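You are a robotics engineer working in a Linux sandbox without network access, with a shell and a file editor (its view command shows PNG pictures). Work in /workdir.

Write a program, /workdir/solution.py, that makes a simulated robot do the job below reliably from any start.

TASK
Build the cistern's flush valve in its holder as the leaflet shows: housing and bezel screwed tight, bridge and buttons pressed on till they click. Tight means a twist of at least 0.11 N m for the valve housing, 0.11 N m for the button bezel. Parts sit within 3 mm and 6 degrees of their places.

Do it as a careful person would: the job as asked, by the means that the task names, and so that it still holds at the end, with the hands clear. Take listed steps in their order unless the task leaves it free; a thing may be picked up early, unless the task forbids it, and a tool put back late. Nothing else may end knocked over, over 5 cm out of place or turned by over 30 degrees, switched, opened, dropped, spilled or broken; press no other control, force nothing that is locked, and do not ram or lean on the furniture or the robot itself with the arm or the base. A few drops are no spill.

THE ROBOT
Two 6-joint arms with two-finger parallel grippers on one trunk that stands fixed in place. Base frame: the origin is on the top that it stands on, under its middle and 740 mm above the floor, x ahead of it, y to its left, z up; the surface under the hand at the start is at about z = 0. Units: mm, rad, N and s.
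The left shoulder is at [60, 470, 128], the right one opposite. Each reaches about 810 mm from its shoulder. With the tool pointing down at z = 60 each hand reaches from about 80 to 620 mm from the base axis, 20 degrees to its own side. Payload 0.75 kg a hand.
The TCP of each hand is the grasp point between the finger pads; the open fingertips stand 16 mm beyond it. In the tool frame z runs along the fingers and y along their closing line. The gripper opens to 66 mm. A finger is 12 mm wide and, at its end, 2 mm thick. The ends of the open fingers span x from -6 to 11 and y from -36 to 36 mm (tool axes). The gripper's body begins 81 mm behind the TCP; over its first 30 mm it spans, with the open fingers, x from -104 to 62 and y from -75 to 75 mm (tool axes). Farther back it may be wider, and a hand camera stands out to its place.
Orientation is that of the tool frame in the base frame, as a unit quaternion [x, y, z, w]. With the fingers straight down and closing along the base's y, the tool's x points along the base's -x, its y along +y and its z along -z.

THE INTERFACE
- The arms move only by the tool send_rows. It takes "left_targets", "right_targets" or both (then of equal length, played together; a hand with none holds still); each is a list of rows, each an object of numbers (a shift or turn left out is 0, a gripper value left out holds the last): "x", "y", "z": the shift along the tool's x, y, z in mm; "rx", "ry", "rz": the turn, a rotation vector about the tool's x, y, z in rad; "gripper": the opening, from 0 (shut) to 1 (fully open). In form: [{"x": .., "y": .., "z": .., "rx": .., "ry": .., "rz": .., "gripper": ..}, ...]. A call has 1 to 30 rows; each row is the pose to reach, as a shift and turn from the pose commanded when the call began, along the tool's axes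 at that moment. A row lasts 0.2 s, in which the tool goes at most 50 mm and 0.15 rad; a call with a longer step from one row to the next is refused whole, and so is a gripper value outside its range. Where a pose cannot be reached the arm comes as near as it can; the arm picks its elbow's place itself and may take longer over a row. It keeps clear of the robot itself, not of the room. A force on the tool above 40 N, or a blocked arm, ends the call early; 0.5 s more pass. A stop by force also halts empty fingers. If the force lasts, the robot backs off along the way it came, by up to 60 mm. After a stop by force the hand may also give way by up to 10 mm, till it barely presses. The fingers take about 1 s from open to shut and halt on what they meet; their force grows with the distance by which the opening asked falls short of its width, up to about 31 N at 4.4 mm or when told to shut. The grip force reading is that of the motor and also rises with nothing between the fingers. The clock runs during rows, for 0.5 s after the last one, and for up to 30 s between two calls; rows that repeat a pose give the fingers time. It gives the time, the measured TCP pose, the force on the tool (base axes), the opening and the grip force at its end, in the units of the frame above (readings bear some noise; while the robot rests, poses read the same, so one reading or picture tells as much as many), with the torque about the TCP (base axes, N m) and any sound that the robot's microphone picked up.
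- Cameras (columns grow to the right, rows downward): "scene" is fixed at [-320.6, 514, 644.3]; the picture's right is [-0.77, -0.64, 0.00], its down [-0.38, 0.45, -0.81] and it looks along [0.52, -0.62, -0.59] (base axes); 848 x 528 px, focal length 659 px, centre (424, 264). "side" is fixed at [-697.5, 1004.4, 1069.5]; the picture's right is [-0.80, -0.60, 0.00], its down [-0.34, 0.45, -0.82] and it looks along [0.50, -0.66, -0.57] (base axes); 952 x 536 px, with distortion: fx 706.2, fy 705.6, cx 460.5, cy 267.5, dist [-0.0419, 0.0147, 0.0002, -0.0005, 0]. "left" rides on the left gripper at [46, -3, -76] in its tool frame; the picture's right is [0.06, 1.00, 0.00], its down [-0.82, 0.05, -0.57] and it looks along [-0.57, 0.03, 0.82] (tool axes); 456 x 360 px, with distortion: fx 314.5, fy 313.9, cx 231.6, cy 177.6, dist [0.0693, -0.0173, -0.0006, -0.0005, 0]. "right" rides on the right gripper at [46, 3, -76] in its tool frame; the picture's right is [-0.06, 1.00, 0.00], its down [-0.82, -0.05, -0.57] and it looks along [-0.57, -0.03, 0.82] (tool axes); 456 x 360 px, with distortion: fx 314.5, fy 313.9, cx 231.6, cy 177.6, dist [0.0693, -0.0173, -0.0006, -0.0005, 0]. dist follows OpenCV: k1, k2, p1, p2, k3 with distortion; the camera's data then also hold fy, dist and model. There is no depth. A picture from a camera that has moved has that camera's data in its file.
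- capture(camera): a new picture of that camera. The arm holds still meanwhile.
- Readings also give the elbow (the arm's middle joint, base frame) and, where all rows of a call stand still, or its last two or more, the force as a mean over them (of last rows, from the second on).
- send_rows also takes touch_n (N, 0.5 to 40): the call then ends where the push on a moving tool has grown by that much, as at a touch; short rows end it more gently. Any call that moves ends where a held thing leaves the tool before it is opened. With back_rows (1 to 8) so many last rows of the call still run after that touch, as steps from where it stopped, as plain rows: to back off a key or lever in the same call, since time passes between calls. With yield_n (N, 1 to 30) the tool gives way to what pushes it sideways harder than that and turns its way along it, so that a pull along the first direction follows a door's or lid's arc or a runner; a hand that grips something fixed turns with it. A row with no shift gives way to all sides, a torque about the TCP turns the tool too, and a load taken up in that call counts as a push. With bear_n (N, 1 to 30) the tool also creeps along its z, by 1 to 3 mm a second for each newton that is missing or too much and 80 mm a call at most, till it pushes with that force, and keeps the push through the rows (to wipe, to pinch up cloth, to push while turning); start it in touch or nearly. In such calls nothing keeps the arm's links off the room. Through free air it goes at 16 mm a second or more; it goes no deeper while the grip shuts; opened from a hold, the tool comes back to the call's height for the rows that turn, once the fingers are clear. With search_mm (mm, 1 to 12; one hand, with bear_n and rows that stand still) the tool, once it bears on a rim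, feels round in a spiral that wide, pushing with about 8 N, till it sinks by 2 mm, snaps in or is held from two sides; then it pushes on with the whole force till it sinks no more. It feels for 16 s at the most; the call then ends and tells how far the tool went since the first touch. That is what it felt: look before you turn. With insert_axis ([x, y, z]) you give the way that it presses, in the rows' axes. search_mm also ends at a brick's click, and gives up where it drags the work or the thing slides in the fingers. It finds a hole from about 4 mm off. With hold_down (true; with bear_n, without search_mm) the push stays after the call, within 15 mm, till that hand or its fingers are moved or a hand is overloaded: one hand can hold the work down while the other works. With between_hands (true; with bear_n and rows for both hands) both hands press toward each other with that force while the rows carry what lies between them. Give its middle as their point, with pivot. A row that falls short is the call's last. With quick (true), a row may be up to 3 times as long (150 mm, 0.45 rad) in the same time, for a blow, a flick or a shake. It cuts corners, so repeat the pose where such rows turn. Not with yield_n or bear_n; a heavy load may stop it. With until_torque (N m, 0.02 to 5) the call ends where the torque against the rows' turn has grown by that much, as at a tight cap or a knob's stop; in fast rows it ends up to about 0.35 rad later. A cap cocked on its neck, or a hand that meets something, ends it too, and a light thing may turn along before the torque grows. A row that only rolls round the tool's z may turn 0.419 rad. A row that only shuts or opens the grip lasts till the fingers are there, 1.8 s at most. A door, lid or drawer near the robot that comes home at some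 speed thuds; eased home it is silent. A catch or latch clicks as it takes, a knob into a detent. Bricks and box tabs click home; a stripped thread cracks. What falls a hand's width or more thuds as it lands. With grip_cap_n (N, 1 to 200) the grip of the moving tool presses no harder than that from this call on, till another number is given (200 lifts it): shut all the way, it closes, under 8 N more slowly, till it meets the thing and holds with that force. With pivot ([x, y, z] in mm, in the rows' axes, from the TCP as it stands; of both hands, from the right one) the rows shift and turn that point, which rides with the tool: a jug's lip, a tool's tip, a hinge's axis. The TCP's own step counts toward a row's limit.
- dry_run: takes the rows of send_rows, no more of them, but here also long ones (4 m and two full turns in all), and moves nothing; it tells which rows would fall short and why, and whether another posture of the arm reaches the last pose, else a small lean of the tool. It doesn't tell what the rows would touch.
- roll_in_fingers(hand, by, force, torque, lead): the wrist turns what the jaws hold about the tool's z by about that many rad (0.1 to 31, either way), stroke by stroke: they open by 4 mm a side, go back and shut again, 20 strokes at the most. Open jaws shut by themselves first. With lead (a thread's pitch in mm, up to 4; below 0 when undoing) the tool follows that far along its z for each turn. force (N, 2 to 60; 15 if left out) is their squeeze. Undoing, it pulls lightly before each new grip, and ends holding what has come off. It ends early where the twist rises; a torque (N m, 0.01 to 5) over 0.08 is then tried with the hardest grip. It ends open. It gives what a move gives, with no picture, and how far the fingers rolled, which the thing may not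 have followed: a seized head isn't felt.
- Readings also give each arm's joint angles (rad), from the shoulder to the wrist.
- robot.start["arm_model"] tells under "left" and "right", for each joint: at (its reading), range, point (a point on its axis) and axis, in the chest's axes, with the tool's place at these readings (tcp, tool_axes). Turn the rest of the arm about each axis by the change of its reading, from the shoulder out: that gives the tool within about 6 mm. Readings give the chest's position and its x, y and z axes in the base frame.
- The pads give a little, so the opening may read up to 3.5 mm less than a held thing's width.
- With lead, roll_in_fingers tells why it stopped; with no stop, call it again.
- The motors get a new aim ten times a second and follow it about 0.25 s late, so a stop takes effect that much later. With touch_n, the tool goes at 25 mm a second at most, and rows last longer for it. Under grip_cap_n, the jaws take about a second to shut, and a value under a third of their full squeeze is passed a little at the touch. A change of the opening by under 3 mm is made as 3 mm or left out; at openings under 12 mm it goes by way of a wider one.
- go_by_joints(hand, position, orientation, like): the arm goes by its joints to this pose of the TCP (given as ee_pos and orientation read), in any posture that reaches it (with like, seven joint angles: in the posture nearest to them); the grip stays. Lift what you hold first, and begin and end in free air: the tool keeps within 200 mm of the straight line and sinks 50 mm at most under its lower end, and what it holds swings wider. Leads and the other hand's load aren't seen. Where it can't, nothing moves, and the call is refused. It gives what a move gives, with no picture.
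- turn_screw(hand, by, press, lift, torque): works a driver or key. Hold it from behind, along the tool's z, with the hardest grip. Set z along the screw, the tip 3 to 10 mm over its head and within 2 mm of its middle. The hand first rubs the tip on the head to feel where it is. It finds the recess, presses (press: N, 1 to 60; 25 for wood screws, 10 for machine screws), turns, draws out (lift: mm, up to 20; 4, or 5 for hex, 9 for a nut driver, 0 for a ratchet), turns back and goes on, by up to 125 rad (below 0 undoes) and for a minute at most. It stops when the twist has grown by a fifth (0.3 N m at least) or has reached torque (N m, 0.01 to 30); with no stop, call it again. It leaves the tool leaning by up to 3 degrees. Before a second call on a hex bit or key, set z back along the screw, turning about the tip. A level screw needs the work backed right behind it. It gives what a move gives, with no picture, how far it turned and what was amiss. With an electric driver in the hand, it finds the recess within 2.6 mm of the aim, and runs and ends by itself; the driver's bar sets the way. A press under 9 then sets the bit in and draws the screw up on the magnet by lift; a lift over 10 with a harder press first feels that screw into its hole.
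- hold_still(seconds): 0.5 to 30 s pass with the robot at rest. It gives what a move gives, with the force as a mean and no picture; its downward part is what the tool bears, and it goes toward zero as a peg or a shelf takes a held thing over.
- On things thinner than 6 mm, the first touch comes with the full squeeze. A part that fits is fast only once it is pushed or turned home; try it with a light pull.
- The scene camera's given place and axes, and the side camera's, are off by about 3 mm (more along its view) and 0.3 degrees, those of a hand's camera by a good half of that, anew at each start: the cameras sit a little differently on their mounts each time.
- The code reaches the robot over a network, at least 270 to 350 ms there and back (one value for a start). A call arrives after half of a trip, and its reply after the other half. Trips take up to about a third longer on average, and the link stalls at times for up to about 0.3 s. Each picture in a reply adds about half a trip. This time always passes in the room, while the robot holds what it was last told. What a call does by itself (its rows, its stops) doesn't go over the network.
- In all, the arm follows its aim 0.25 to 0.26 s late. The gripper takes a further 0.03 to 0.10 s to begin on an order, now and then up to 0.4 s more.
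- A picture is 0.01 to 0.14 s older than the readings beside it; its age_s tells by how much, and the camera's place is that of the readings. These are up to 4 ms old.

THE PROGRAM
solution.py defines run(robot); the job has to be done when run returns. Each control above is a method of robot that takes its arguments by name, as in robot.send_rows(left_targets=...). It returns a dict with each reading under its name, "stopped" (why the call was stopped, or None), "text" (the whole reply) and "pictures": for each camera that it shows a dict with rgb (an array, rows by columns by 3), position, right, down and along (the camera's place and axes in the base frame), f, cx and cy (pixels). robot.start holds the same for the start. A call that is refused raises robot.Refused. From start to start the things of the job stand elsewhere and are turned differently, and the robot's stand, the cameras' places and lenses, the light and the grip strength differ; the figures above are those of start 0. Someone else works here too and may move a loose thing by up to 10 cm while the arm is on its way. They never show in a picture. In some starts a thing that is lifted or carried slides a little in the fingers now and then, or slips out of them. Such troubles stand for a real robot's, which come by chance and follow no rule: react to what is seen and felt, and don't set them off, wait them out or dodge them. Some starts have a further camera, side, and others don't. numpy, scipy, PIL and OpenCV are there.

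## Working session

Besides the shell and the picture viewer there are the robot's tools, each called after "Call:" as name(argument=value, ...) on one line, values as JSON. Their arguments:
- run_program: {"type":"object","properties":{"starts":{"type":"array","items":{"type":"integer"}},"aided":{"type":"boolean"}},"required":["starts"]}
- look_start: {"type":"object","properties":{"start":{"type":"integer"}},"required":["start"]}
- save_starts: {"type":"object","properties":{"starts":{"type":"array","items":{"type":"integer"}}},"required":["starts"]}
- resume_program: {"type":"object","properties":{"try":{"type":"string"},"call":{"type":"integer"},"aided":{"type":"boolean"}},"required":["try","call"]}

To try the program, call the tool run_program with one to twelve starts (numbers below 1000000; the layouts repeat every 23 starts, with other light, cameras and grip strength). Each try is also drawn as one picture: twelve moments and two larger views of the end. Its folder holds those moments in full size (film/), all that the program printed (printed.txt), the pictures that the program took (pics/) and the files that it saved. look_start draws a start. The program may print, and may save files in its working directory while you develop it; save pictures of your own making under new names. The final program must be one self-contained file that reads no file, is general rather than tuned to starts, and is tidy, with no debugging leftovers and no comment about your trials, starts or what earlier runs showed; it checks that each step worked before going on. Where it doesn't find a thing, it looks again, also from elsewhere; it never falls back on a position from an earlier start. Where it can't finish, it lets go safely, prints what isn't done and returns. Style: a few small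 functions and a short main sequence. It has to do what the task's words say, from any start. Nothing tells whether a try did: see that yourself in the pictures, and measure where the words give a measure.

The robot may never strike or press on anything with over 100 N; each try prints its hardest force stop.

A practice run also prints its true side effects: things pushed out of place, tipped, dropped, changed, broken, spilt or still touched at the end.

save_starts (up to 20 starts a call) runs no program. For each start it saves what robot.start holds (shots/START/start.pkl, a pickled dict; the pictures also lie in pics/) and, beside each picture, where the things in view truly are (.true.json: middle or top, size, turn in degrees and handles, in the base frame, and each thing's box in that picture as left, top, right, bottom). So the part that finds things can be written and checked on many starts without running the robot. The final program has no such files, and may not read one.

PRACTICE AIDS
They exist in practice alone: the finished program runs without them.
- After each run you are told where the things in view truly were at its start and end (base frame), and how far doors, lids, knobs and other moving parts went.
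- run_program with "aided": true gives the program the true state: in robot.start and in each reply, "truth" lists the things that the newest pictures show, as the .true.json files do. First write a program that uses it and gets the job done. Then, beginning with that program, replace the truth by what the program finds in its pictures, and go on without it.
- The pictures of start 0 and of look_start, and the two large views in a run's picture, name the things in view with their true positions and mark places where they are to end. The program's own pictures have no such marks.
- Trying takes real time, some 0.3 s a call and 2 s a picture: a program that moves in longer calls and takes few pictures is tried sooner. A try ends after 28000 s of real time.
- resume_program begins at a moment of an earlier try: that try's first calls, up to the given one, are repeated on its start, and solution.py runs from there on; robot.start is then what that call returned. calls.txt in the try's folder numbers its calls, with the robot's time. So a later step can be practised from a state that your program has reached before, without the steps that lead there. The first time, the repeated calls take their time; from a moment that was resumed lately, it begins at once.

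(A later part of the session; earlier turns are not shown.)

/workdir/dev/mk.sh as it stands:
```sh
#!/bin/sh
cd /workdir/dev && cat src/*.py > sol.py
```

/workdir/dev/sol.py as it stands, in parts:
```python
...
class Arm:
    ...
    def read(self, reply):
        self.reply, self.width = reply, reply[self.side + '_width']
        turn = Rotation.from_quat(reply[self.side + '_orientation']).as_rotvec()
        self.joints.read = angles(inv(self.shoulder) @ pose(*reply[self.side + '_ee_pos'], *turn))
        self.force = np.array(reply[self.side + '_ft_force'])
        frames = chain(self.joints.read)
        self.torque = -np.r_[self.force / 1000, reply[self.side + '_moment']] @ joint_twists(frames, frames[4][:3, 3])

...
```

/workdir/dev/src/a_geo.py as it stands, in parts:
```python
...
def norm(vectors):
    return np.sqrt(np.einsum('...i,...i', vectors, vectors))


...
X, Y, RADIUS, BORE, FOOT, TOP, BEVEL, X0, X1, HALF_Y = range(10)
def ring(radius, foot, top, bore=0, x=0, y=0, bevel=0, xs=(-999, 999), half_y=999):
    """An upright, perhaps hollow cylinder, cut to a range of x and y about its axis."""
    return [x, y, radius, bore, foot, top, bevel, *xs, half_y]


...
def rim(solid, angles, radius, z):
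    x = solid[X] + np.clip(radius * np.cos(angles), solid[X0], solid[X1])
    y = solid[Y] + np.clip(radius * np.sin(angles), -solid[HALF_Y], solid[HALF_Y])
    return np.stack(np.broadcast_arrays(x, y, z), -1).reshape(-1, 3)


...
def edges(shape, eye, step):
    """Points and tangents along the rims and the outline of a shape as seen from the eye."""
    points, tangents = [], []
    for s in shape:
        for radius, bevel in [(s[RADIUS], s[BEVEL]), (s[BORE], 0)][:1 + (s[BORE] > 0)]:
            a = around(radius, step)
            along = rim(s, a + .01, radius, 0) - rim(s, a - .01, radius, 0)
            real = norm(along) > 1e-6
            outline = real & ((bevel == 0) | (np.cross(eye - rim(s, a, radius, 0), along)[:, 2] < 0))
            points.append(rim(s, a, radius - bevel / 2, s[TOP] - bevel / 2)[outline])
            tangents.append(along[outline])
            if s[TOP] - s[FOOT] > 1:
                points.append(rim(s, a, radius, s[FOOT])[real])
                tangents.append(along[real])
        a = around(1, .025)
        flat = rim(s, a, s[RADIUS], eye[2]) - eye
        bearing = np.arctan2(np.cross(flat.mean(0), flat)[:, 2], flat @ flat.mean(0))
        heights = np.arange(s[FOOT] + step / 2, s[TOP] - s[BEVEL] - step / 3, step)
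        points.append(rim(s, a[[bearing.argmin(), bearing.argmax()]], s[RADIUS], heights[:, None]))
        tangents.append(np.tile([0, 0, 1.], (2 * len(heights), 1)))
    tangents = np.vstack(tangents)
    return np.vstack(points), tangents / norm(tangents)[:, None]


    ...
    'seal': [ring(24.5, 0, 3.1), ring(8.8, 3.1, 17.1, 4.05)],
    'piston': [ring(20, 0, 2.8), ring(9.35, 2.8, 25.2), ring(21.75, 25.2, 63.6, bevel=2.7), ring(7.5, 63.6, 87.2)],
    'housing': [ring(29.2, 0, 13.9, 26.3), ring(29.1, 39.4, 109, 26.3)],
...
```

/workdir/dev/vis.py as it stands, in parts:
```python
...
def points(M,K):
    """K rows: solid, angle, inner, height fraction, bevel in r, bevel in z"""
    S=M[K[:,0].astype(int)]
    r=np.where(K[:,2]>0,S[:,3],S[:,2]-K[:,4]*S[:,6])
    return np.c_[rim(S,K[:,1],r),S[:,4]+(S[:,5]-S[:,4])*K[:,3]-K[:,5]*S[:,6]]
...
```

```bash
cd /workdir; cat dev/src/e_world.py dev/src/f_plan.py dev/src/g_steps.py
```

```text
# ---------------------------------------------------------------- looking

FIXTURES = np.array([ring(50, 0, 45), ring(42, 45, 105)]
                    + [ring(26, z, z + 30, x=22 - .33 * z) for z in range(105, 560, 30)]
                    + [solid for y in (-470, 470) for solid in
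                       (ring(105, 0, 12, x=60, y=y), ring(58, 12, 160, x=60, y=y), box(-130, 0, y - 55, y + 55, 0, 65))])
RACK_SOCKET = np.array([ring(8, -8, 15, 5.5)])
FOUND = {'outlet': .45, 'bridge': .45, 'housing': .52, 'tube': .55, 'bezel': .52, 'large button': .56}
KEPT, MISSED = .36, .26


class Thing(Link):
    """A part or the holder. It is 'lost', 'loose', 'held' or 'set'."""

    def __init__(self, belief, name):
        super().__init__(belief, pose(), np.zeros((6, 6)))
        self.name, self.shape, self.skin = name, SHAPES[name], skin(SHAPES[name])
        self.round = not self.shape[:, X].any()
        self.middle, self.size = self.skin.mean(0), norm(self.skin - self.skin.mean(0)).max()
        self.state, self.score, self.first_score, self.sightings = 'lost', None, 0, 0

    def attitudes(self):
        """The ways in which it may rest on the table or in the rack."""
        z = 8 if self.name in ('tube', 'first rod', 'second rod') else 0
        return [pose(z=z, rz=a) for a in np.arange(1 if self.round else 24) * 15 * DEG]


class World:
    """The arms and the things, kept up to date from pictures."""

    def __init__(self, robot):
        self.robot, self.belief = robot, Belief()
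        self.arms = [Arm(robot, self.belief, side) for side in ('left', 'right')]
        self.things = {name: Thing(self.belief, name) for name in SHAPES}
        self.probe = Link(self.belief, pose(), SHAKE)

    def other(self, arm):
        return self.arms[arm is self.arms[0]]

    def known(self):
        return [thing for thing in self.things.values() if thing.state != 'lost']

    def picture(self, arm):
        picture = self.robot.capture(camera=arm.side)['pictures'][arm.side]
        arm.joints.read = angles(inv(arm.shoulder) @ camera_pose(picture) @ inv(arm.mount))
        arm.joints.loosen(np.diag(np.repeat([.01 * DEG, .04 * DEG], 3) ** 2))
        return View(picture)

    def gauge_camera(self, arm):
        """Finds where the camera sits on its hand from the outline of the open fingers."""
        view, share = self.picture(arm), np.linspace(.1, .9, 15)[:, None]
        sides = [pair for side in (-1, 1) for pair in itertools.pairwise(finger_corners(arm.width, side))]
        points = np.vstack([a + share * (b - a) for a, b in sides])
        tangents = np.repeat([b - a for a, b in sides], len(share), axis=0)
        T, doubt, _ = self.belief.between(arm.camera, arm.tool)
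        light = view.image[..., 0]
        likely = blur(cv2.morphologyEx(np.uint8(light < np.median(light[:90]) - .4), cv2.MORPH_GRADIENT, np.ones((5, 5))), 1)
        start = view.slide(T, points, tangents, likely, 25)[1]
        score, fitted, information = view.fit(lambda _: (points, tangents, 1), start, T, doubt, likely, 8)
        if score > KEPT:
            self.belief.update(arm.camera, arm.tool, fitted, information)
        return score

    def look(self, arm, search=True):
        """Takes a picture, follows the known things in it and seeks the lost ones."""
        view = self.picture(arm)
        view.mask_fingers(inv(arm.camera.T), arm.width)
        for thing in sorted(self.known(), key=lambda thing: -min(thing.sightings, 2)):
            self.follow(view, arm, thing)
        for thing in self.things.values():
            if search and (thing.state == 'lost' or thing.sightings < 2) and thing.name != 'holder':
                self.seek(view, arm, thing)
        holder, outlet = self.things['holder'], self.things['outlet']
        if holder.state == 'lost' and outlet.state != 'lost':
            holder.put(outlet.T, spread(1, 1, .3, .3, .3, 1.5) + self.belief.doubt[outlet.states, outlet.states] * 4)
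            holder.state = 'loose'
            self.follow(view, arm, holder)
        return view

    def screens(self, arm, thing, T):
        """What may stand between the camera and a thing at T, in the camera's frame."""
        camera, other, middle = inv(arm.camera.place), self.other(arm), carry(T, thing.middle)
        found = [(FIXTURES, camera), (hand_shape(other.width), camera @ other.tool.place)]
        if thing.name.endswith('rod') and not thing.parent:
            found.append((RACK_SOCKET, T))
        for each in self.known():
            place = camera @ each.place
            if each is not thing and norm(np.cross(carry(place, each.middle), middle / norm(middle))) < thing.size + each.size:
                found.append((each.shape, place))
        return found

    def follow(self, view, arm, thing):
        expected, doubt, _ = self.belief.between(arm.camera, thing)
        thing.score = None
        if not view.inside(view.project(carry(expected, thing.skin[::7]))).any() or norm(expected[:3, 3]) > 600:
            return
        screens = self.screens(arm, thing, expected)
        points, tangents, share = view.outline(thing.shape, expected, screens)
        if len(points) < 15 or share < .25:
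            return
        likely = view.likely(thing.name)
        J = view.normals(expected, points, tangents)[2]
        sigma = np.sqrt(((J @ doubt) * J).sum(1).max() + 1)
        start = view.slide(expected, points, tangents, likely, int(2.5 * sigma))[1] if sigma > 2.5 else expected
        if sigma > 6 and share < .6:
            return
        thing.score, fitted, information = view.fit(lambda T: view.outline(thing.shape, T, screens), start, expected, doubt, likely, min(sigma, 3))
        change = twist(inv(expected) @ fitted)
        thing.surprise = np.sqrt(change @ np.linalg.solve(doubt, change))
        thing.debug = share, sigma
        if thing.score > KEPT and thing.surprise < 6:
            self.belief.update(arm.camera, thing, fitted, information)
            thing.sightings += 1
        elif thing.state == 'loose' and share > .6 and thing.score < MISSED and norm(expected[:3, 3]) < 450:
            thing.state = 'lost'

    def seeds(self, view, arm, thing):
        """Lines of sight to patches of the thing's colour and size that lie on the open table."""
        camera, table = arm.camera.place, (abs(view.hue - 60) < 20) & (view.chroma > .11)
        size = np.median(norm(thing.skin - thing.middle)) * view.lens['f'] / camera[2, 3] / 1.2
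        patches = cv2.erode(view.free, np.ones((5, 5))) * view.colour(thing.name) * np.maximum(view.edge_maps.max(0), thing.name in HUES)
        for each in self.known():
            seen = carry(inv(camera) @ each.place, each.skin[::3])
            if seen[:, 2].min() > 20 and HUES.get(each.name) == HUES.get(thing.name) and each.name != 'holder':
                cv2.fillConvexPoly(patches, cv2.convexHull(np.int32(view.project(seen))), 0)
        response = (blur(patches, .6 * size) - .7 * blur(patches, 1.5 * size)) * blur(table | (view.free == 0), 1.5 * size)
        for _ in range(6):
            _, height, _, seed = cv2.minMaxLoc(response)
            cv2.circle(response, seed, int(1.5 * size), 0, -1)
            if height > .03:
                yield np.r_[np.subtract(seed, [view.lens['cx'], view.lens['cy']]), view.lens['f']], int(size)

    def rest(self, arm, thing, attitude, sight):
        """The thing's place on a line of sight, or None where it cannot stand."""
        camera, middle = arm.camera.place, carry(attitude, thing.middle)
        ray = camera[:3, :3] @ sight
        x, y, _ = spot = camera[:3, 3] + ray * (middle[2] - camera[2, 3]) / min(ray[2], -1e-6)
        taken = any(norm(carry(each.T, each.middle)[:2] - spot[:2]) < 25 for each in self.known() if not each.parent and each is not thing)
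        if -95 < x < 450 and abs(y) < 560 and norm(spot - camera[:3, 3]) < 520 and not taken and distance(FIXTURES, spot[None]):
            return pose(*spot - middle) @ attitude

    def seek(self, view, arm, thing):
        likely, camera, tries = view.likely(thing.name), inv(arm.camera.place), []
        for (sight, reach), attitude in itertools.product(self.seeds(view, arm, thing), thing.attitudes()):
            place = self.rest(arm, thing, attitude, sight)
            points, tangents, share = view.outline(thing.shape, camera @ place) if place is not None else (0, 0, 0)
            if share > .7:
                score, slid = view.slide(camera @ place, points, tangents, likely, reach)
                place = self.rest(arm, thing, attitude, carry(slid, thing.middle))
                tries += [(score, place)] * (place is not None)
        best = max(FOUND.get(thing.name, .42), thing.first_score * (thing.state != 'lost')), None
        vague = spread(40, 40, .3, .2, .2, .1 if thing.round else 15)
        for _, place in sorted(tries, key=lambda t: -t[0])[:4]:
            self.probe.put(place, vague)
            T, doubt, _ = self.belief.between(arm.camera, self.probe)
            screens = self.screens(arm, thing, T)
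            if view.outline(thing.shape, T, screens)[2] > .55:
                score, *fit = view.fit(lambda T: view.outline(thing.shape, T, screens), T, T, doubt, likely, 2.5)
                best = max(best, (score, place, fit), key=lambda b: b[0])
        if best[1] is not None:
            thing.put(best[1], vague)
            self.belief.update(arm.camera, thing, *best[2])
            thing.state, thing.score, thing.first_score, thing.sightings = 'loose', best[0], best[0], 1


# ---------------------------------------------------------------- getting about

SURVEY = [(70, 170, 280, -12), (100, 170, 280, -12), (100, 290, 270, -10), (75, 300, 270, -10), (80, 330, 250, 10),
          (50, 290, 270, -10), (15, 170, 280, -12), (45, 170, 280, -12)]
LEAFLET_X, LEAFLET_LEAN = 250, .65


def room_for(world, arm, spared=(), other_hand=True, front=0):
    """A function that gives the gap between the surroundings and the hand and its load at a pose."""
    other = world.other(arm)
    points = [skin(FIXTURES, 12)] + [carry(other.tool.place, skin(hand_shape(other.width), 14))] * other_hand
    points = np.vstack(points + [carry(each.place, each.skin) for each in world.known()
                                 if each is not arm.load and each not in spared])

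    def gap(T, width=arm.width, load=arm.load):
        shapes = [(hand_shape(width), T)] + ([(load.shape, T @ load.T)] if load else [])
        near = points[norm(points - carry(T, [0, 0, -60])) < 200]
        x, _, z = carry(T, HAND_SKIN).T
        leaflet = (max(LEAFLET_X, front + 50) + LEAFLET_LEAN * z - x).min()
        return min(leaflet, z.min(), *(distance(shape, carry(inv(place), near)) for shape, place in shapes))
    return gap


HAND_SKIN = skin(hand_shape(OPEN)[-4:], 30)


def above(arm, T, z):
    """A pose over T at about this height, tilted outward as far as the arm's reach needs."""
    side = np.cross(T[:3, 3] - arm.shoulder[:3, 3], [0, 0, 1])
    for tilt in np.arange(0, 40, 4) * DEG:
        raised = pose(*T[:2, 3], max(z, T[2, 3]), *side / norm(side) * tilt) @ pose(*-T[:3, 3]) @ T
        if arm.reaches(raised):
            return raised
    return T


def travel(world, arm, goal, width=None):
    """Takes the hand to a pose by the lowest way that keeps clear of everything."""
    start = arm.tool.place
    gap = room_for(world, arm, front=max(start[0, 3], goal[0, 3]))
    widest = max(arm.width, width or 0)
    ends = [(T[:3, 3], gap(T, widest)) for T in (start, goal)]
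    for detour, z in itertools.product(([], [arm.polar(60, 220, 300, 0)]), range(0, 380, 20)):
        if 0 < z <= min(start[2, 3], goal[2, 3]):
            continue
        corners = [start, above(arm, start, z), *detour, above(arm, goal, z), goal]
        path = joint_path([arm.solve(T) for T in corners])
        poses = map(arm.tool_at, sorted(path, key=lambda q: norm(q - path[len(path) // 2])))
        if all(gap(T, widest) >= min(22, *(.7 * g + .2 * norm(T[:2, 3] - p[:2]) for p, g in ends)) for T in poses):
            return arm.follow(path, width=width)
    raise Trouble(f'no free way for the {arm.side} hand')


def survey(world, arm, until=lambda: False):
    for view in SURVEY:
        travel(world, arm, arm.polar(*view), OPEN)
        world.look(arm)
        if until():
            return


def watch(world, arm, z):
    """Brings the free hand to where its camera sees the valve at this height."""
    x, y, _ = (world.things['outlet'].place - arm.shoulder)[:3, 3]
    station = arm.polar(abs(np.arctan2(y, x)) / DEG, np.hypot(x, y) - 185, max(z + 60, 170), 35)
    if norm((station - arm.tool.place)[:3, 3]) > 12:
        travel(world, arm, station, OPEN)


# ---------------------------------------------------------------- the steps

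class Step:
    """How a part is held (across this width, fingertips this high on it) and where it goes on the
    outlet: at x, meeting its guide when its foot is at the entry height and home at the seat height."""

    def __init__(self, name, width, tips, x, entry, seat, finish=None):
        self.name, self.width, self.tips, self.x, self.entry, self.seat = name, width, tips, x, entry, seat
        self.finish, self.opening = finish, min(OPEN, width + 18)

    def hold(self, tilt):
        """The tool's pose on the part."""
        return pose(z=self.tips + 4, ry=np.pi - tilt * DEG) @ pose(-2.5, 0, 4 - TIP)

    def goal(self, world, z, turn=0):
        return world.things['outlet'].place @ pose(self.x, 0, z, rz=turn)


def best_turn(arm, gap, turns, poses, width):
    """The turn about the part's axis that gives the hand room and leaves its wrist straightest."""
    best = np.inf, None
    for cost, turn in sorted((abs(arm.solve(poses(turn)[0])[5]), turn) for turn in turns):
        if cost < best[0] and all(map(arm.reaches, poses(turn))):
            room = min(gap(T, width, None) for T in poses(turn))
            if room > 1.5:
                best = min(best, (cost + .4 * max(8 - room, 0), turn))
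    return best


def choose_grip(world, step):
    """The arm, the tilt of its hand, and its turn on the part when taking and when setting it."""
    thing, best = world.things[step.name], (np.inf,)
    turns = np.arange(0, 360, 10 if thing.round else 180) * DEG
    start, seat, entry = thing.place, step.goal(world, step.seat), step.goal(world, step.entry + HOVER)
    for tilt, arm in itertools.product(range(0, 37, 4), world.arms):
        hold, cost = step.hold(tilt), tilt / 5 + norm((start - arm.shoulder)[:2, 3]) / 150
        gap = room_for(world, arm, [thing], False, start[0, 3]) if cost < best[0] else None
        for group in ([turns] if thing.round else turns[:, None]) if gap else []:
            setting = best_turn(arm, gap, group, lambda a: [T @ pose(rz=a) @ hold for T in (seat, entry)], step.width + 8)
            taking = best_turn(arm, gap, group, lambda a: [start @ pose(z=z, rz=a) @ hold for z in (0, 45)], step.opening)
            best = min(best, (cost + setting[0] + taking[0], arm, hold, taking[1], setting[1]), key=lambda b: b[0])
    if best[0] == np.inf:
        raise Trouble(f'no hand can get at the {step.name}')
    return best[1:]


HOVER = 18


def creep(arm, goal, point, end, pace=7, push=8, steer=.8):
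    """Lowers the tool towards goal() till it is `end` above it, steering a point of the tool onto
    the goal's vertical. It stops early where it bears on something; gives the height that is left."""
    free = None
    for _ in range(40):
        T, G = arm.tool.place @ pose(*point), goal() @ pose(*point)
        left = T[2, 3] - G[2, 3]
        if left < end + .7 or (free is not None and arm.force[2] > free + push):
            break
        way = twist(inv(T) @ pose(z=left) @ G)
        arm.line(pose(z=-min(pace, left - end)) @ T @ pose(*way * steer) @ pose(*-np.array(point)))
        free = max(arm.force[2], 3) if free is None else free
    return left


def steady(arm, goal, point, within):
    """Corrects the tool sideways till a point of it is this near the goal's vertical."""
    for _ in range(8):
        T, G = arm.tool.place @ pose(*point), goal() @ pose(*point)
        way = twist(inv(T) @ pose(z=T[2, 3] - G[2, 3]) @ G)
        if norm(way[:3]) < within and norm(way[3:]) < 1.2 * within * DEG:
            return
        arm.line(T @ pose(*way * .7) @ pose(*-np.array(point)))


def grasp(arm, thing, step, turn):
    """Shuts the fingers on a part, which centres it between them."""
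    arm.grip(0, 200)
    if abs(arm.width - step.width) > 5:
        raise Trouble(f'the fingers have missed the {thing.name}')
    grip = pose(z=step.tips + 4)
    x, _, z, _, pitch, yaw = twist(inv(arm.tool.place @ inv(thing.hold) @ grip) @ thing.place @ pose(rz=turn) @ grip)
    T = inv(thing.hold) @ grip @ pose(x, 0, z, 0, pitch, 0 if thing.round else yaw) @ inv(grip)
    thing.play = adjoint(grip) @ spread(1.5, .3, 1.5, .5, 2, .1 if thing.round else 2) @ adjoint(grip).T
    thing.put(T @ pose(rz=0 if thing.round else -turn), thing.play, arm.tool)
    thing.state, thing.width, arm.load = 'held', arm.width, thing


def take(world, step):
    """Picks a part up; gives the arm and the turn at which it will set it."""
    thing = world.things[step.name]
    arm, thing.hold, turn, setting = choose_grip(world, step)
    watch(world, world.other(arm), step.entry)

    def goal():
        return thing.place @ pose(rz=turn) @ thing.hold
    clear = thing.shape[:, TOP].max() - step.tips
    travel(world, arm, pose(z=clear + 30) @ goal(), OPEN)
    for height in (clear + 6, 0):
        world.look(arm)
        if (thing.score or 0) < KEPT:
            raise Trouble(f'the {thing.name} is not where it was')
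        if height:
            arm.grip(step.opening)
        else:
            steady(arm, goal, (0, 0, TIP), 1.2)
        creep(arm, goal, (0, 0, TIP), height, pace=9)
    world.look(arm)
    grasp(arm, thing, step, turn)
    arm.line(pose(z=45) @ arm.tool.place, step=6)
    world.look(arm)
    return arm, setting * thing.round


def bring(world, arm, step, turn):
    """Carries the held part over its place and lowers it till it bears."""
    thing, other = arm.load, world.other(arm)

    def goal():
        return step.goal(world, step.seat, turn) @ inv(thing.T)
    travel(world, arm, pose(z=step.entry - step.seat + HOVER) @ goal())
    thing.loosen(thing.play)
    for height in (9, 3):
        for camera in (arm, other):
            world.look(camera)
        creep(arm, goal, thing.T[:3, 3], step.entry - step.seat + height, pace=4)
    steady(arm, goal, thing.T[:3, 3], .7)
    world.look(other)
    left = creep(arm, goal, thing.T[:3, 3], -25, steer=.3)
    NOTE('left', left, arm.force)
    thing.loosen(thing.play)
    for camera in (arm, other):
        world.look(camera)


def let_go(world, arm, step):
    thing, outlet = arm.load, world.things['outlet']
    thing.put(inv(outlet.place) @ thing.place, spread(.7, .7, 2, 1, 1, .1 if thing.round else 2), outlet)
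    thing.state, arm.load = 'set', None
    outlet.loosen(spread(.4, .4, .1, .2, .2, .7))
    arm.send([-arm.torque / STIFFNESS * k for k in (.5, 1, 1)])
    arm.grip(step.width + 10)
    top = max(thing.T[2, 3] + thing.shape[:, TOP].max(), step.entry)
    arm.line(pose(z=top + TIP + 20 - arm.tool.place[2, 3]) @ arm.tool.place, step=6)
    for camera in world.arms:
        world.look(camera)


STEPS = [Step('seal', 17.6, 6, 0, 78, 37.6),
         Step('piston', 15, 68, 0, 78, 55),
         Step('housing', 58.2, 93, 0, 143, 44),
         Step('tube', 24.5, 88, 54, 57, 35),
         Step('float', 31.4, 18, -52, 159, 78),
         Step('collar', 19.4, 3.5, -52, 159, 114),
         Step('bridge', 49.7, 14.5, 0, 159, 140),
         Step('first rod', 12.9, 32, -10, 174, 160),
         Step('second rod', 12.9, 32, 10, 174, 160),
         Step('bezel', 55, 30, 0, 204, 162),
         Step('small button', 40.8, 13, 0, 206, 194),
         Step('large button', 41.6, 13, 0, 206, 194)]


def NOTE(*a): pass


def begin(robot):
    world = World(robot)
    for arm in world.arms:
        back = arm.polar(abs(arm.joints.read[0]) / DEG, 170, 290, 0)
        arm.follow(joint_path([arm.joints.read, arm.solve(back), arm.solve(arm.polar(*SURVEY[-1]))]), width=OPEN)
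        world.gauge_camera(arm)
    for arm in world.arms:
        survey(world, arm)
    return world


def run(robot):
    world = begin(robot)
    for step in STEPS:
        arm, turn = take(world, step)
        bring(world, arm, step, turn)
        let_go(world, arm, step)
```

```bash
cd /workdir; cat dev/wrap.py dev/dbg.py dev/off1.py dev/common.py; ls dev runs
```

```text
"""development wrapper: logs calls, looks and truth"""
import sys,os,time,traceback,pickle
import sol
from sol import *
from dbg import overlay
np.set_printoptions(precision=1,suppress=True,linewidth=200)
S=type('S',(),dict(n=0,truth={},world=None,time=0,looks=[],moves=[]))
def f(v,p=1): return '['+' '.join(f'{x:.{p}f}' for x in np.ravel(v))+']'
def tw(T): return twist(T)/[1,1,1,DEG,DEG,DEG]
def lean(T): return np.r_[T[:3,3],T[0,2]/DEG,T[1,2]/DEG,np.arctan2(T[1,0],T[0,0])/DEG]
class Spy:
    def __init__(s,r): s.r=r; s.start=r.start; s.Refused=r.Refused
    def __getattr__(s,name):
        def call(**kw):
            r=getattr(s.r,name)(**kw); S.n+=1; S.time=r.get('time_s',S.time)
            if r.get('truth') and name=='capture':
                rods=[t for t in r['truth'] if t['name']=='push rod']
                S.truth.update({t['name']:t for t in r['truth']}); S.fresh=r['truth']
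            extra={k:v for k,v in r.items() if k not in s.start and not any(x in k for x in ('allow','mean force','truth','stops so far'))}
            if extra or r.get('stopped'): print('   !',S.n,name,extra,r.get('stopped'))
            return r
        return call
def true_of(name):
    key='push rod' if 'rod' in name else name.split()[0]; o=S.truth.get('valve outlet'); out=''
    for t in getattr(S,'fresh',[]):
        if key in t['name'] and o:
            O=pose(*o['centre'][:2],0,rz=o['yaw']*DEG)@pose(-5.6)
            out+=f" true{f(carry(inv(O),t['centre'])[:2],0)} z{f(t['foot_top_z'],0)} tilt {t['tilt']} yaw {(t['yaw']-o['yaw']+180)%360-180:.0f}"
    return out
def patch():
    look0=World.look
    def look(w,arm,*a,**k):
        before={n:t.state for n,t in w.things.items()}; S.world=w
        v=look0(w,arm,*a,**k); t=w.things.get(getattr(S,'part',None)); msg=''
        if t and t.state!='lost' and w.things['outlet'].state!='lost':
            msg=f"{t.name} {t.state} "+(f"{t.score:.2f}/{t.debug[0]:.1f}/{t.surprise:.0f}" if t.score is not None and hasattr(t,'debug') else '-')+f" {f(lean(inv(w.things['outlet'].place)@t.place))}"+(f" grip{f(tw(t.hold@t.T)[:5])}" if t.state=='held' else '')+true_of(t.name)
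        low=' '.join(f'{n[:5]}:{x.score:.2f}'+(f'/{x.surprise:.0f}!' if getattr(x,'surprise',0)>4 else '') for n,x in w.things.items() if x.score is not None and (x.score<sol.KEPT or getattr(x,'surprise',0)>4) and x is not t)
        ch=' '.join(f'{n}->{x.state}' for n,x in w.things.items() if x.state!=before[n])
        print(' look',S.n,arm.side[0],msg,'| low' if low else '',low,ch)
        cv2.imwrite(f'ov/{S.n:04d}.jpg',overlay(w,arm,v,text=f'{S.n} {arm.side}'),[cv2.IMWRITE_JPEG_QUALITY,92]); return v
    World.look=look
    send0=Arm.send
    def send(arm,changes,width=None,**k):
        q0,t0=arm.joints.read.copy(),arm.torque.copy()
        try: send0(arm,changes,width,**k)
        finally:
            S.moves.append((S.n,arm.side,q0,t0,changes[-1],arm.joints.read.copy(),arm.torque.copy(),getattr(arm,'want',None),S.stack[-1] if S.stack else '')); arm.want=None
            w=S.world; rel=''
            if w and arm.load: rel='part'+f(lean(inv(w.things['outlet'].place)@arm.load.place))
            elif w and getattr(S,'part',None): rel='tip'+f(carry(inv(w.things[S.part].place)@arm.tool.place,[2.5,0,16]))
            print('    mv',S.n,arm.side[0],len(changes),rel,'F',f(arm.force),'M',f(arm.reply[arm.side+'_moment'],2),'w',arm.width,k if k else '')
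    Arm.send=send
    follow0=Arm.follow
    def follow(arm,path,**k):
        arm.want=path[-1] if len(path)<=30 else None; return follow0(arm,path,**k)
    Arm.follow=follow; S.stack=[]
    def traced(name):
        g=getattr(sol,name)
        def h(*a,**k):
            st=[x for x in a if isinstance(x,Step)]
            if st: S.part=st[0].name
            print(' '*len(S.stack)+'>',name,S.part if st else '',f'#{S.n} t={S.time:.0f}'); S.stack.append(name)
            try:
                r=g(*a,**k)
                if name=='choose_grip': print('   chosen',[x.side if isinstance(x,Arm) else round(float(np.arcsin(x[0,2])/DEG)) if np.ndim(x)==2 else round(float(x)/DEG) for x in r])
                return r
            except Trouble as e: print('   TROUBLE in',name,e); raise
            finally: S.stack.pop()
        setattr(sol,name,h)
    for n in 'survey watch travel choose_grip creep steady grasp take bring let_go screw press find stand_up check'.split():
        if hasattr(sol,n): traced(n)
    sol.NOTE=lambda *a: print('  NOTE',*[f(x,2) if isinstance(x,(float,np.ndarray)) else x for x in a])
def main(robot,body):
    real=sys.stdout; sys.stdout=open('log.txt','w',buffering=1); os.makedirs('ov',exist_ok=True); patch(); t0=time.time()
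    try: body(Spy(robot))
    except Exception: traceback.print_exc(file=sys.stdout)
    pickle.dump(S.moves,open('moves.pkl','wb')); print('real time',round(time.time()-t0),'cpu',round(time.process_time())); sys.stdout=real
from common import *
import sol
from sol import *
def overlay(w,arm,view,k=2,names=None,text=''):
    im=cv2.resize(view.lens['rgb'][...,::-1],None,fx=k,fy=k,interpolation=cv2.INTER_CUBIC); labels=[]
    for t in w.known():
        if names and t.name not in names: continue
        T=inv(arm.camera.place)@t.place
        if not view.inside(view.project(carry(T,t.skin[::7]))).any(): continue
        P,tg,share=view.outline(t.shape,T,w.screens(arm,t,T))
        if len(P)==0: continue
        uv,n,_=view.normals(T,P,tg); off,clear=view.nearest_edges(uv,n,np.ones(view.free.shape,np.float32),1)
        for (u,v),c in zip((uv+.5)*k-.5,clear): cv2.circle(im,(int(u*16),int(v*16)),12,(0,255,0) if c>.3 else (0,0,255),-1,cv2.LINE_AA,4)
        labels.append(f'{t.name[:5]} {t.score:.2f}' if t.score is not None else '')
    im=im[::-1,::-1].copy()
    for i,l in enumerate([text]+[l for l in labels if l]): cv2.putText(im,l,(4,14+14*i),0,.45,(0,255,255),1,cv2.LINE_AA)
    return im
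import sys,time
from common import *
from sol import *
import models
np.set_printoptions(precision=1,suppress=True,linewidth=200)
class Mock:
    def capture(s,camera): return {'pictures':{camera:s.pic}}
def true_places(s):
    th=list(truth(s).values())
    if s%23==20 and not any(t['name']=='valve outlet' for t in th): th.append(truth(14)['valve outlet'])
    return models.world(th)
def err(th,W):
    k='rod' if 'rod' in th.name else th.name.split()[0]
    T=min([T for n,T in W if n==k],key=lambda T:norm((T-th.place)[:3,3]))
    return np.r_[(th.place-T)[:2,3],0 if th.round else twist(inv(T)@th.place)[5]/DEG]
if __name__=='__main__':
  verbose='-v' in sys.argv
  for s in [int(a) for a in sys.argv[1:] if a!='-v']:
    t0=time.time(); R=Mock(); R.start=start(s); w=World(R); D=pickle.load(open(f'../runs/008_start{s}/data.pkl','rb')); W=true_places(s); ev=[]
    for i,l in enumerate(D['log']):
        for a in w.arms: a.read(l['r'])
        arm=w.arms[l['h']=='right']; arm.tool.put(pose(),SHAKE,arm.joints); R.pic=l['pic']
        if i%8==0: ev.append('gauge %.2f'%w.gauge_camera(arm))
        before={n:(t.state,t.sightings) for n,t in w.things.items()}
        w.look(arm)
        for n,t in w.things.items():
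            if t.state=='lost' and before[n][0]!='lost': ev.append(f'{i}:-{n}')
            elif t.state!='lost' and t.sightings==1 and t.score and norm(err(t,W))>60: ev.append(f'{i}:false {n} {t.score:.2f} {t.place[:2,3]}')
        if verbose: print(i,' '.join(f'{n[:5]}{"+" if t.sightings==1 else ":"}{t.score:.2f}'+(f'/{t.surprise:.0f}/{t.debug[1]:.0f}' if t.sightings>1 else '') for n,t in w.things.items() if t.score is not None))
    print('==',s,'%.0fs'%(time.time()-t0),ev,[a.joints.offset[3:]/DEG for a in w.arms])
    print('  ',' '.join(f'{n[:5]}:{t.sightings}{err(t,W).round().astype(int).tolist() if t.state!="lost" else "LOST"}'.replace(' ','') for n,t in w.things.items()))
import json, pickle, glob, os, numpy as np, cv2
def truth(s):
    T={}
    for f in sorted(glob.glob(f'/workdir/shots/{s}/pics/*.true.json')):
        for t in json.load(open(f))['things']:
            n=t['name']
            if n=='push rod':
                n='rod %d %d'%tuple(t['centre'][:2])
            T[n]=t
    return T
def start(s):
    return pickle.load(open(f'/workdir/shots/{s}/start.pkl','rb'))
def sheet(ims, cols, out='/workdir/dev/m.png', scale=1.0):
    h=max(i.shape[0] for i in ims); w=max(i.shape[1] for i in ims)
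    ims=[cv2.copyMakeBorder(i,0,h-i.shape[0],0,w-i.shape[1],cv2.BORDER_CONSTANT) for i in ims]
    while len(ims)%cols: ims.append(np.zeros_like(ims[0]))
    m=np.vstack([np.hstack(ims[i:i+cols]) for i in range(0,len(ims),cols)])
    if scale!=1: m=cv2.resize(m,None,fx=scale,fy=scale,interpolation=cv2.INTER_CUBIC if scale>1 else cv2.INTER_AREA)
    cv2.imwrite(out,m)
def plot(series,title='',w=300,h=220,line=True):
    im=np.full((h,w,3),255,np.uint8); X=np.hstack([s[0] for s in series]); Y=np.hstack([s[1] for s in series])
    x0,x1,y0,y1=X.min(),X.max()+1e-9,Y.min(),Y.max()+1e-9
    for (x,y),col in zip(series,[(200,0,0),(0,0,220),(0,150,0),(0,0,0),(200,0,200),(0,160,200)]*3):
        p=np.c_[10+(np.array(x)-x0)/(x1-x0)*(w-20),h-20-(np.array(y)-y0)/(y1-y0)*(h-40)].astype(np.int32)
        if line: cv2.polylines(im,[p],False,col,1,cv2.LINE_AA)
        for q in p: cv2.circle(im,tuple(map(int,q)),2,col,-1)
    cv2.putText(im,title,(5,13),0,.42,(0,0,0)); cv2.putText(im,'x %.2f..%.2f y %.2f..%.2f'%(x0,x1,y0,y1),(5,h-4),0,.42,(0,0,0))
    return im
dev:
__pycache__
an1.py
an2.py
ba.pkl
ba.py
col.pkl
col.py
common.py
dbg.py
f1.py
fing.py
kin.py
m.png
m2.png
masks.pkl
mk.sh
models.py
o1.pkl
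o1.txt
o2.pkl
o2.txt
off1.py
off2.py
p.out
par.json
sol.py
src
t1.py
t2.py
vis.py
wrap.py
xlib.py

runs:
003_start0
004_start0
004_start3
005_start0
005_start5
006_start0
007_start0
007_start11
008_start1
008_start10
008_start14
008_start2
008_start20
008_start21
008_start3
008_start4
008_start6
008_start8
009_start0
```

View /workdir/runs/009_start0/ov/0079.jpg

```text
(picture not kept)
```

```bash
cd /workdir; grep -v "'taken': ''" runs/009_start0/log.txt | cut -c1-200; ls runs/009_start0 runs/009_start0/pics | head -80
```

```text
    mv 1 l 22  F [-4.2 3.5 -6.4] M [-0.18 -0.19 0.05] w 66.1 
    mv 3 r 13  F [-3.7 -4.7 -7.0] M [0.08 -0.26 -0.04] w 66.1 
> survey  #4 t=9
 > travel  #4 t=9
    mv 5 l 9  F [-1.1 4.0 -5.8] M [-0.29 -0.01 0.00] w 66.1 
 look 6 l    holder->loose outlet->loose seal->loose housing->loose collar->loose
 > travel  #6 t=12
    mv 7 l 10  F [-0.2 -3.4 -0.8] M [0.29 0.03 -0.02] w 66.1 
 look 8 l    piston->loose
 > travel  #8 t=19
    mv 9 l 11  F [1.3 8.9 -4.8] M [0.24 -0.11 0.00] w 66.1 
 look 10 l    first rod->loose
 > travel  #10 t=24
    mv 11 l 11  F [-3.1 8.9 -5.2] M [0.14 -0.06 0.01] w 66.1 
 look 12 l    second rod->loose
 > travel  #12 t=28
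    mv 13 l 9  F [1.8 -10.1 3.6] M [0.30 0.13 0.01] w 66.1 
 look 14 l    bridge->loose
 > travel  #14 t=34
    mv 15 l 13  F [-5.8 6.3 -6.5] M [-0.16 -0.25 0.04] w 66.1 
 look 16 l    
 > travel  #16 t=39
    mv 17 l 14  F [6.5 -0.7 4.9] M [0.02 -0.27 0.01] w 66.1 
 look 18 l    
 > travel  #18 t=45
    mv 19 l 10  F [-3.8 4.3 -7.1] M [-0.23 -0.11 0.01] w 66.1 
 look 20 l    
> survey  #20 t=50
 > travel  #20 t=50
    mv 21 r 10  F [-0.1 -2.7 -2.8] M [-0.09 0.00 -0.05] w 66.1 
 look 22 r    tube->loose bezel->loose large button->loose small button->loose
 > travel  #22 t=57
    mv 23 r 10  F [0.9 -0.9 -3.0] M [-0.04 0.05 -0.05] w 66.1 
 look 24 r    
 > travel  #24 t=62
    mv 25 r 10  F [1.4 -7.4 -3.1] M [-0.22 -0.17 -0.04] w 66.1 
 look 26 r    
 > travel  #26 t=66
    mv 27 r 11  F [-2.3 -7.9 -6.1] M [0.17 -0.14 -0.03] w 66.1 
 look 28 r    float->loose
 > travel  #28 t=70
    mv 29 r 9  F [2.1 9.3 4.0] M [-0.19 0.17 0.00] w 66.1 
 look 30 r    
 > travel  #30 t=74
    mv 31 r 12  F [-3.8 -5.1 -3.2] M [0.03 -0.17 -0.05] w 66.1 
 look 32 r    
 > travel  #32 t=78
    mv 33 r 14  F [6.8 2.8 3.8] M [0.05 -0.25 0.03] w 66.1 
 look 34 r    
 > travel  #34 t=83
    mv 35 r 10  F [-3.3 -3.3 -6.9] M [0.23 -0.11 0.03] w 66.1 
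 look 36 r    
> take seal #36 t=86
 > choose_grip seal #36 t=86
   chosen ['left', 0, 240, 30]
 > watch  #36 t=86
  > travel  #36 t=86
    mv 37 r 16 tip[13.4 -362.4 153.0] F [2.1 7.5 2.7] M [-0.21 0.13 -0.02] w 66.1 
 > travel  #37 t=92
    mv 38 l 19 tip[-0.6 2.5 44.0] F [0.4 -0.6 4.8] M [0.23 0.08 0.05] w 66.1 
 look 39 l seal loose 0.74/1.0/1 [-182.9 -41.3 0.1 -0.1 -0.0 89.7] true[-183 -41] z[0 18] tilt 0 yaw 4   
    mv 40 l 3 tip[-1.7 3.1 43.5] F [-1.0 -2.1 4.7] M [0.28 -0.08 -0.04] w 36.1 {'grip_cap_n': 200}
 > creep  #40 t=99
    mv 41 l 3 tip[-0.3 -0.1 33.6] F [0.3 -1.0 5.8] M [0.28 0.09 0.08] w 36.1 
    mv 42 l 3 tip[-0.1 0.1 24.0] F [0.1 -1.2 4.8] M [0.26 0.03 -0.05] w 36.1 
    mv 43 l 3 tip[0.2 0.2 23.3] F [-0.8 -1.0 5.4] M [0.25 -0.06 -0.07] w 36.1 
 look 44 l seal loose 0.72/0.9/1 [-182.9 -41.3 0.1 -0.1 -0.0 89.7] true[-183 -41] z[0 18] tilt 0 yaw 4   
 > steady  #44 t=103
 > creep  #44 t=103
    mv 45 l 3 tip[1.2 -0.2 13.6] F [-0.2 -2.0 4.1] M [0.24 0.10 0.12] w 36.1 
    mv 46 l 3 tip[0.6 0.8 4.9] F [0.6 -1.8 4.8] M [0.28 0.02 0.08] w 36.1 
 look 47 l seal loose 0.61/0.9/1 [-182.9 -41.3 0.1 -0.1 -0.0 89.7] true[-183 -41] z[0 18] tilt 0 yaw 4   
 > grasp seal #47 t=107
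    mv 48 l 3 tip[0.2 1.2 4.2] F [1.0 -1.2 6.2] M [0.20 0.06 0.08] w 16.3 {'grip_cap_n': 200}
    mv 49 l 10 part[-180.4 -41.8 49.3 -0.8 -0.0 -29.7] F [0.1 -1.1 -6.8] M [-0.23 -0.05 -0.04] w 16.3 
 look 50 l seal held 0.63/0.7/0 [-180.3 -41.9 48.8 -0.6 -0.1 -29.7] grip[1.1 -0.0 1.7 0.0 -0.2] true[-181 -42] z[49 67] tilt 1 yaw 4   
> bring seal #50 t=112
 > travel  #50 t=112
    mv 51 l 23 part[0.4 -2.2 93.0 0.4 0.3 29.8] F [-0.1 -1.1 3.9] M [0.25 0.08 -0.02] w 16.3 
 look 52 l seal held 0.62/0.7/0 [0.3 -2.2 92.6 0.2 0.4 29.8] grip[1.0 0.0 1.8 -0.1 -0.3] true[-0 -2] z[92 110] tilt 0 yaw 63   
 look 53 r seal held 0.73/0.7/0 [0.3 -2.2 92.4 0.2 0.4 29.8] grip[1.0 0.0 1.7 -0.0 -0.3] true[-0 -2] z[92 110] tilt 0 yaw 63   
 > creep  #53 t=118
    mv 54 l 3 part[-0.6 -1.1 88.6 0.2 0.3 30.0] F [0.8 -1.5 4.2] M [0.30 0.10 0.02] w 16.3 
    mv 55 l 3 part[-1.4 0.4 85.1 0.2 0.0 30.0] F [-0.9 -0.5 2.8] M [0.26 0.14 0.03] w 16.3 
 look 56 l seal held 0.62/0.7/0 [-1.3 0.4 85.1 0.2 -0.0 29.9] grip[1.0 0.0 1.7 -0.1 -0.3] true[-1 0] z[85 103] tilt 0 yaw 63   
 look 57 r seal held 0.69/0.7/0 [-1.3 0.4 85.1 0.2 -0.1 29.9] grip[1.0 0.0 1.7 -0.1 -0.3] true[-1 0] z[85 103] tilt 0 yaw 63   
 > creep  #57 t=123
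    mv 58 l 3 part[-0.5 1.3 81.2 0.3 -0.2 30.3] F [-0.3 -1.5 4.4] M [0.30 -0.04 0.00] w 16.3 
 > steady  #58 t=126
    mv 59 l 3 part[0.0 -0.3 80.6 0.2 0.2 30.3] F [1.4 -3.9 1.9] M [0.12 0.08 0.03] w 16.3 
 look 60 r seal held 0.65/0.7/1 [0.1 -0.3 80.4 0.2 0.2 30.3] grip[1.0 0.0 1.7 -0.1 -0.3] true[-0 -1] z[80 98] tilt 0 yaw 64   
 > creep  #60 t=128
    mv 61 l 3 part[-0.1 -0.8 75.3 -0.5 0.0 30.2] F [1.1 -7.8 11.5] M [0.35 0.10 0.03] w 16.3 
    mv 62 l 3 part[1.1 -0.3 72.1 -1.0 -0.2 30.2] F [0.3 -1.9 11.2] M [0.30 0.03 0.01] w 16.3 
    mv 63 l 3 part[1.8 0.1 68.4 -1.2 -0.1 30.2] F [-0.5 0.7 13.0] M [0.00 0.10 0.06] w 16.3 
    mv 64 l 3 part[1.6 0.2 61.0 -0.6 -0.0 29.9] F [-1.1 5.7 10.9] M [0.09 0.04 0.03] w 16.3 
    mv 65 l 3 part[1.9 0.2 57.1 -0.4 -0.1 29.9] F [-0.1 -2.1 15.9] M [0.36 0.08 0.01] w 16.3 
    mv 66 l 3 part[2.0 0.3 50.6 -0.5 -0.0 29.9] F [-0.9 0.4 16.8] M [0.34 0.02 0.02] w 16.3 
    mv 67 l 3 part[1.9 0.4 43.2 -0.8 -0.1 30.0] F [0.4 -4.4 14.5] M [0.28 0.00 -0.01] w 16.3 
    mv 68 l 3 part[1.9 -0.0 38.2 -0.8 -0.1 30.0] F [0.1 -3.7 19.2] M [0.48 -0.01 0.00] w 16.3 
    mv 69 l 3 part[2.0 0.0 38.2 -0.9 -0.2 30.1] F [-1.4 7.2 23.2] M [0.02 0.09 0.00] w 16.3 
  NOTE left [0.60] [-1.40 7.20 23.20]
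 look 70 l seal held - [1.9 0.2 38.4 -0.9 -0.1 30.0] grip[1.0 0.0 1.7 -0.1 -0.3] true[1 0] z[38 56] tilt 0 yaw 63 | low outle:0.21 
 look 71 r seal held - [1.8 0.2 38.5 -0.9 -0.1 30.0] grip[1.0 0.0 1.7 -0.1 -0.3] true[1 0] z[38 56] tilt 0 yaw 63   
> let_go seal #71 t=141
    mv 72 l 3 tip[1.2 -0.3 7.8] F [0.0 2.5 -7.7] M [0.24 0.08 0.08] w 16.3 
    mv 73 l 3 tip[7.2 -2.4 14.4] F [-0.1 -2.3 -4.9] M [0.25 0.01 0.03] w 27.4 {'grip_cap_n': 200}
    mv 74 l 10 tip[6.0 -2.3 58.9] F [0.5 -3.5 -5.8] M [-0.27 -0.13 -0.02] w 27.4 
 look 75 l seal set 0.84/0.6/2 [0.5 -0.1 38.9 -0.9 -0.2 30.0] true[1 -0] z[38 56] tilt 0 yaw 62   
 look 76 r seal set 0.74/0.4/0 [0.6 -0.1 38.9 -0.7 -0.2 30.0] true[1 -0] z[38 56] tilt 0 yaw 62   
> take piston #76 t=149
 > choose_grip piston #76 t=149
   chosen ['left', 0, 240, 10]
 > watch  #76 t=149
 > travel  #76 t=149
    mv 77 l 30 tip[82.7 24.1 181.3] F [-0.3 1.2 2.6] M [0.16 -0.10 0.01] w 66.1 
    mv 78 l 7 tip[2.0 -0.0 115.3] F [-0.4 -0.5 3.9] M [0.32 0.02 0.01] w 66.1 
 look 79 l piston loose 0.28/1.0/2 [-136.4 -149.3 0.1 0.1 -0.0 90.9] true[-137 -150] z[0 88] tilt 0 yaw -12   
   TROUBLE in take the piston is not where it was
Traceback (most recent call last):
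  File "/workdir/dev/wrap.py", line 75, in main
    try: body(Spy(robot))
         ~~~~^^^^^^^^^^^^
  File "/workdir/dev/sol.py", line 904, in run
    arm, turn = take(world, step)
                ~~~~^^^^^^^^^^^^^
  File "/workdir/dev/wrap.py", line 64, in h
    r=g(*a,**k)
  File "/workdir/dev/sol.py", line 826, in take
    raise Trouble(f'the {thing.name} is not where it was')
sol.Trouble: the piston is not where it was
real time 143 cpu 29
runs/009_start0:
calls.txt
film
film.png
log.txt
moves.pkl
ov
pics
printed.txt
solution.py

runs/009_start0/pics:
000_left.json
000_left.png
000_right.json
000_right.png
000_scene.json
000_scene.png
000_side.json
000_side.png
003_left.json
003_left.png
005_right.json
005_right.png
008_left.json
008_left.png
011_left.json
011_left.png
013_left.json
013_left.png
016_left.json
016_left.png
019_left.json
019_left.png
022_left.json
022_left.png
025_left.json
025_left.png
028_left.json
028_left.png
031_right.json
031_right.png
033_right.json
033_right.png
036_right.json
036_right.png
039_right.json
039_right.png
041_right.json
041_right.png
044_right.json
044_right.png
046_right.json
046_right.png
049_right.json
049_right.png
053_left.json
053_left.png
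059_left.json
059_left.png
063_left.json
063_left.png
067_left.json
067_left.png
070_left.json
070_left.png
071_right.json
071_right.png
074_left.json
074_left.png
075_right.json
075_right.png
079_right.json
079_right.png
091_left.json
091_left.png
092_right.json
092_right.png
097_left.json
097_left.png
```

View /workdir/start0/pics/000_scene.png

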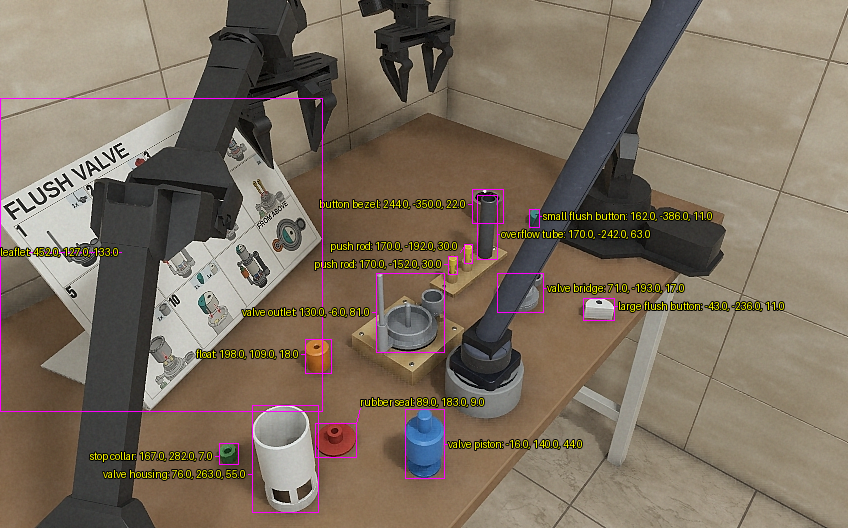

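```bash
cd /workdir/dev; python3 - <<'E'
import re
p='src/a_geo.py'; s=open(p).read()
old=s[s.index("            outline = real &"):s.index("            tangents.append(along[outline])")]
new='''            sight = eye - rim(s, a, radius, s[TOP] - bevel)
            outward = np.cross(sight, along)[:, 2] / (norm(along) + 1e-9)
            outline, cut = real & ((bevel == 0) | (outward < 0)), bevel * (outward + sight[:, 2] < 0)
            points.append(rim(s, a, radius - cut, s[TOP] - bevel + cut)[outline])
'''
s=s.replace(old,new); s=s.replace("ring(7.5, 63.6, 87.2)","ring(7.5, 63.6, 87.2, bevel=1.2)"); open(p,'w').write(s)
p='wrap.py'; s=open(p).read()
s=s.replace("if k not in s.start and not any","if k not in s.start and v!='' and not any")
open(p,'w').write(s)
E
sh mk.sh; cat > t3.py <<'E'
import sys
from common import *
from sol import *
np.set_printoptions(precision=1,suppress=True,linewidth=200)
def load(f):
    p=json.load(open(f+'.json')); p['rgb']=cv2.imread(f+'.png')[...,::-1].copy(); return p
if __name__=='__main__':
    p=load('../runs/009_start0/pics/097_left'); print({k:v for k,v in p.items() if k!='rgb'})
E
python3 t3.py; ls ../start0 ../start0/pics; cat ../runs/009_start0/calls.txt | sed -n 48,56p | cut -c1-200
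```

```text
{'position': [100.2, 29.4, 186.9], 'right': [0.8089, 0.5877, -0.0134], 'down': [0.4688, -0.6311, 0.6181], 'along': [0.3548, -0.5063, -0.786], 'f': 314.5, 'cx': 231.6, 'cy': 177.6, 'fy': 313.9, 'dist': [0.0693, -0.0173, -0.0006, -0.0005, 0], 'model': 'radial', 'age_s': 0.029}
../start0:
pics

../start0/pics:
000_left.json
000_left.png
000_right.json
000_right.png
000_scene.json
000_scene.png
000_side.json
000_side.png
48 109.3 s send_rows
49 112.1 s send_rows
50 112.4 s capture
51 118.3 s send_rows
52 118.6 s capture
53 119.4 s capture
54 121.5 s send_rows
55 123.0 s send_rows
56 123.3 s capture
```

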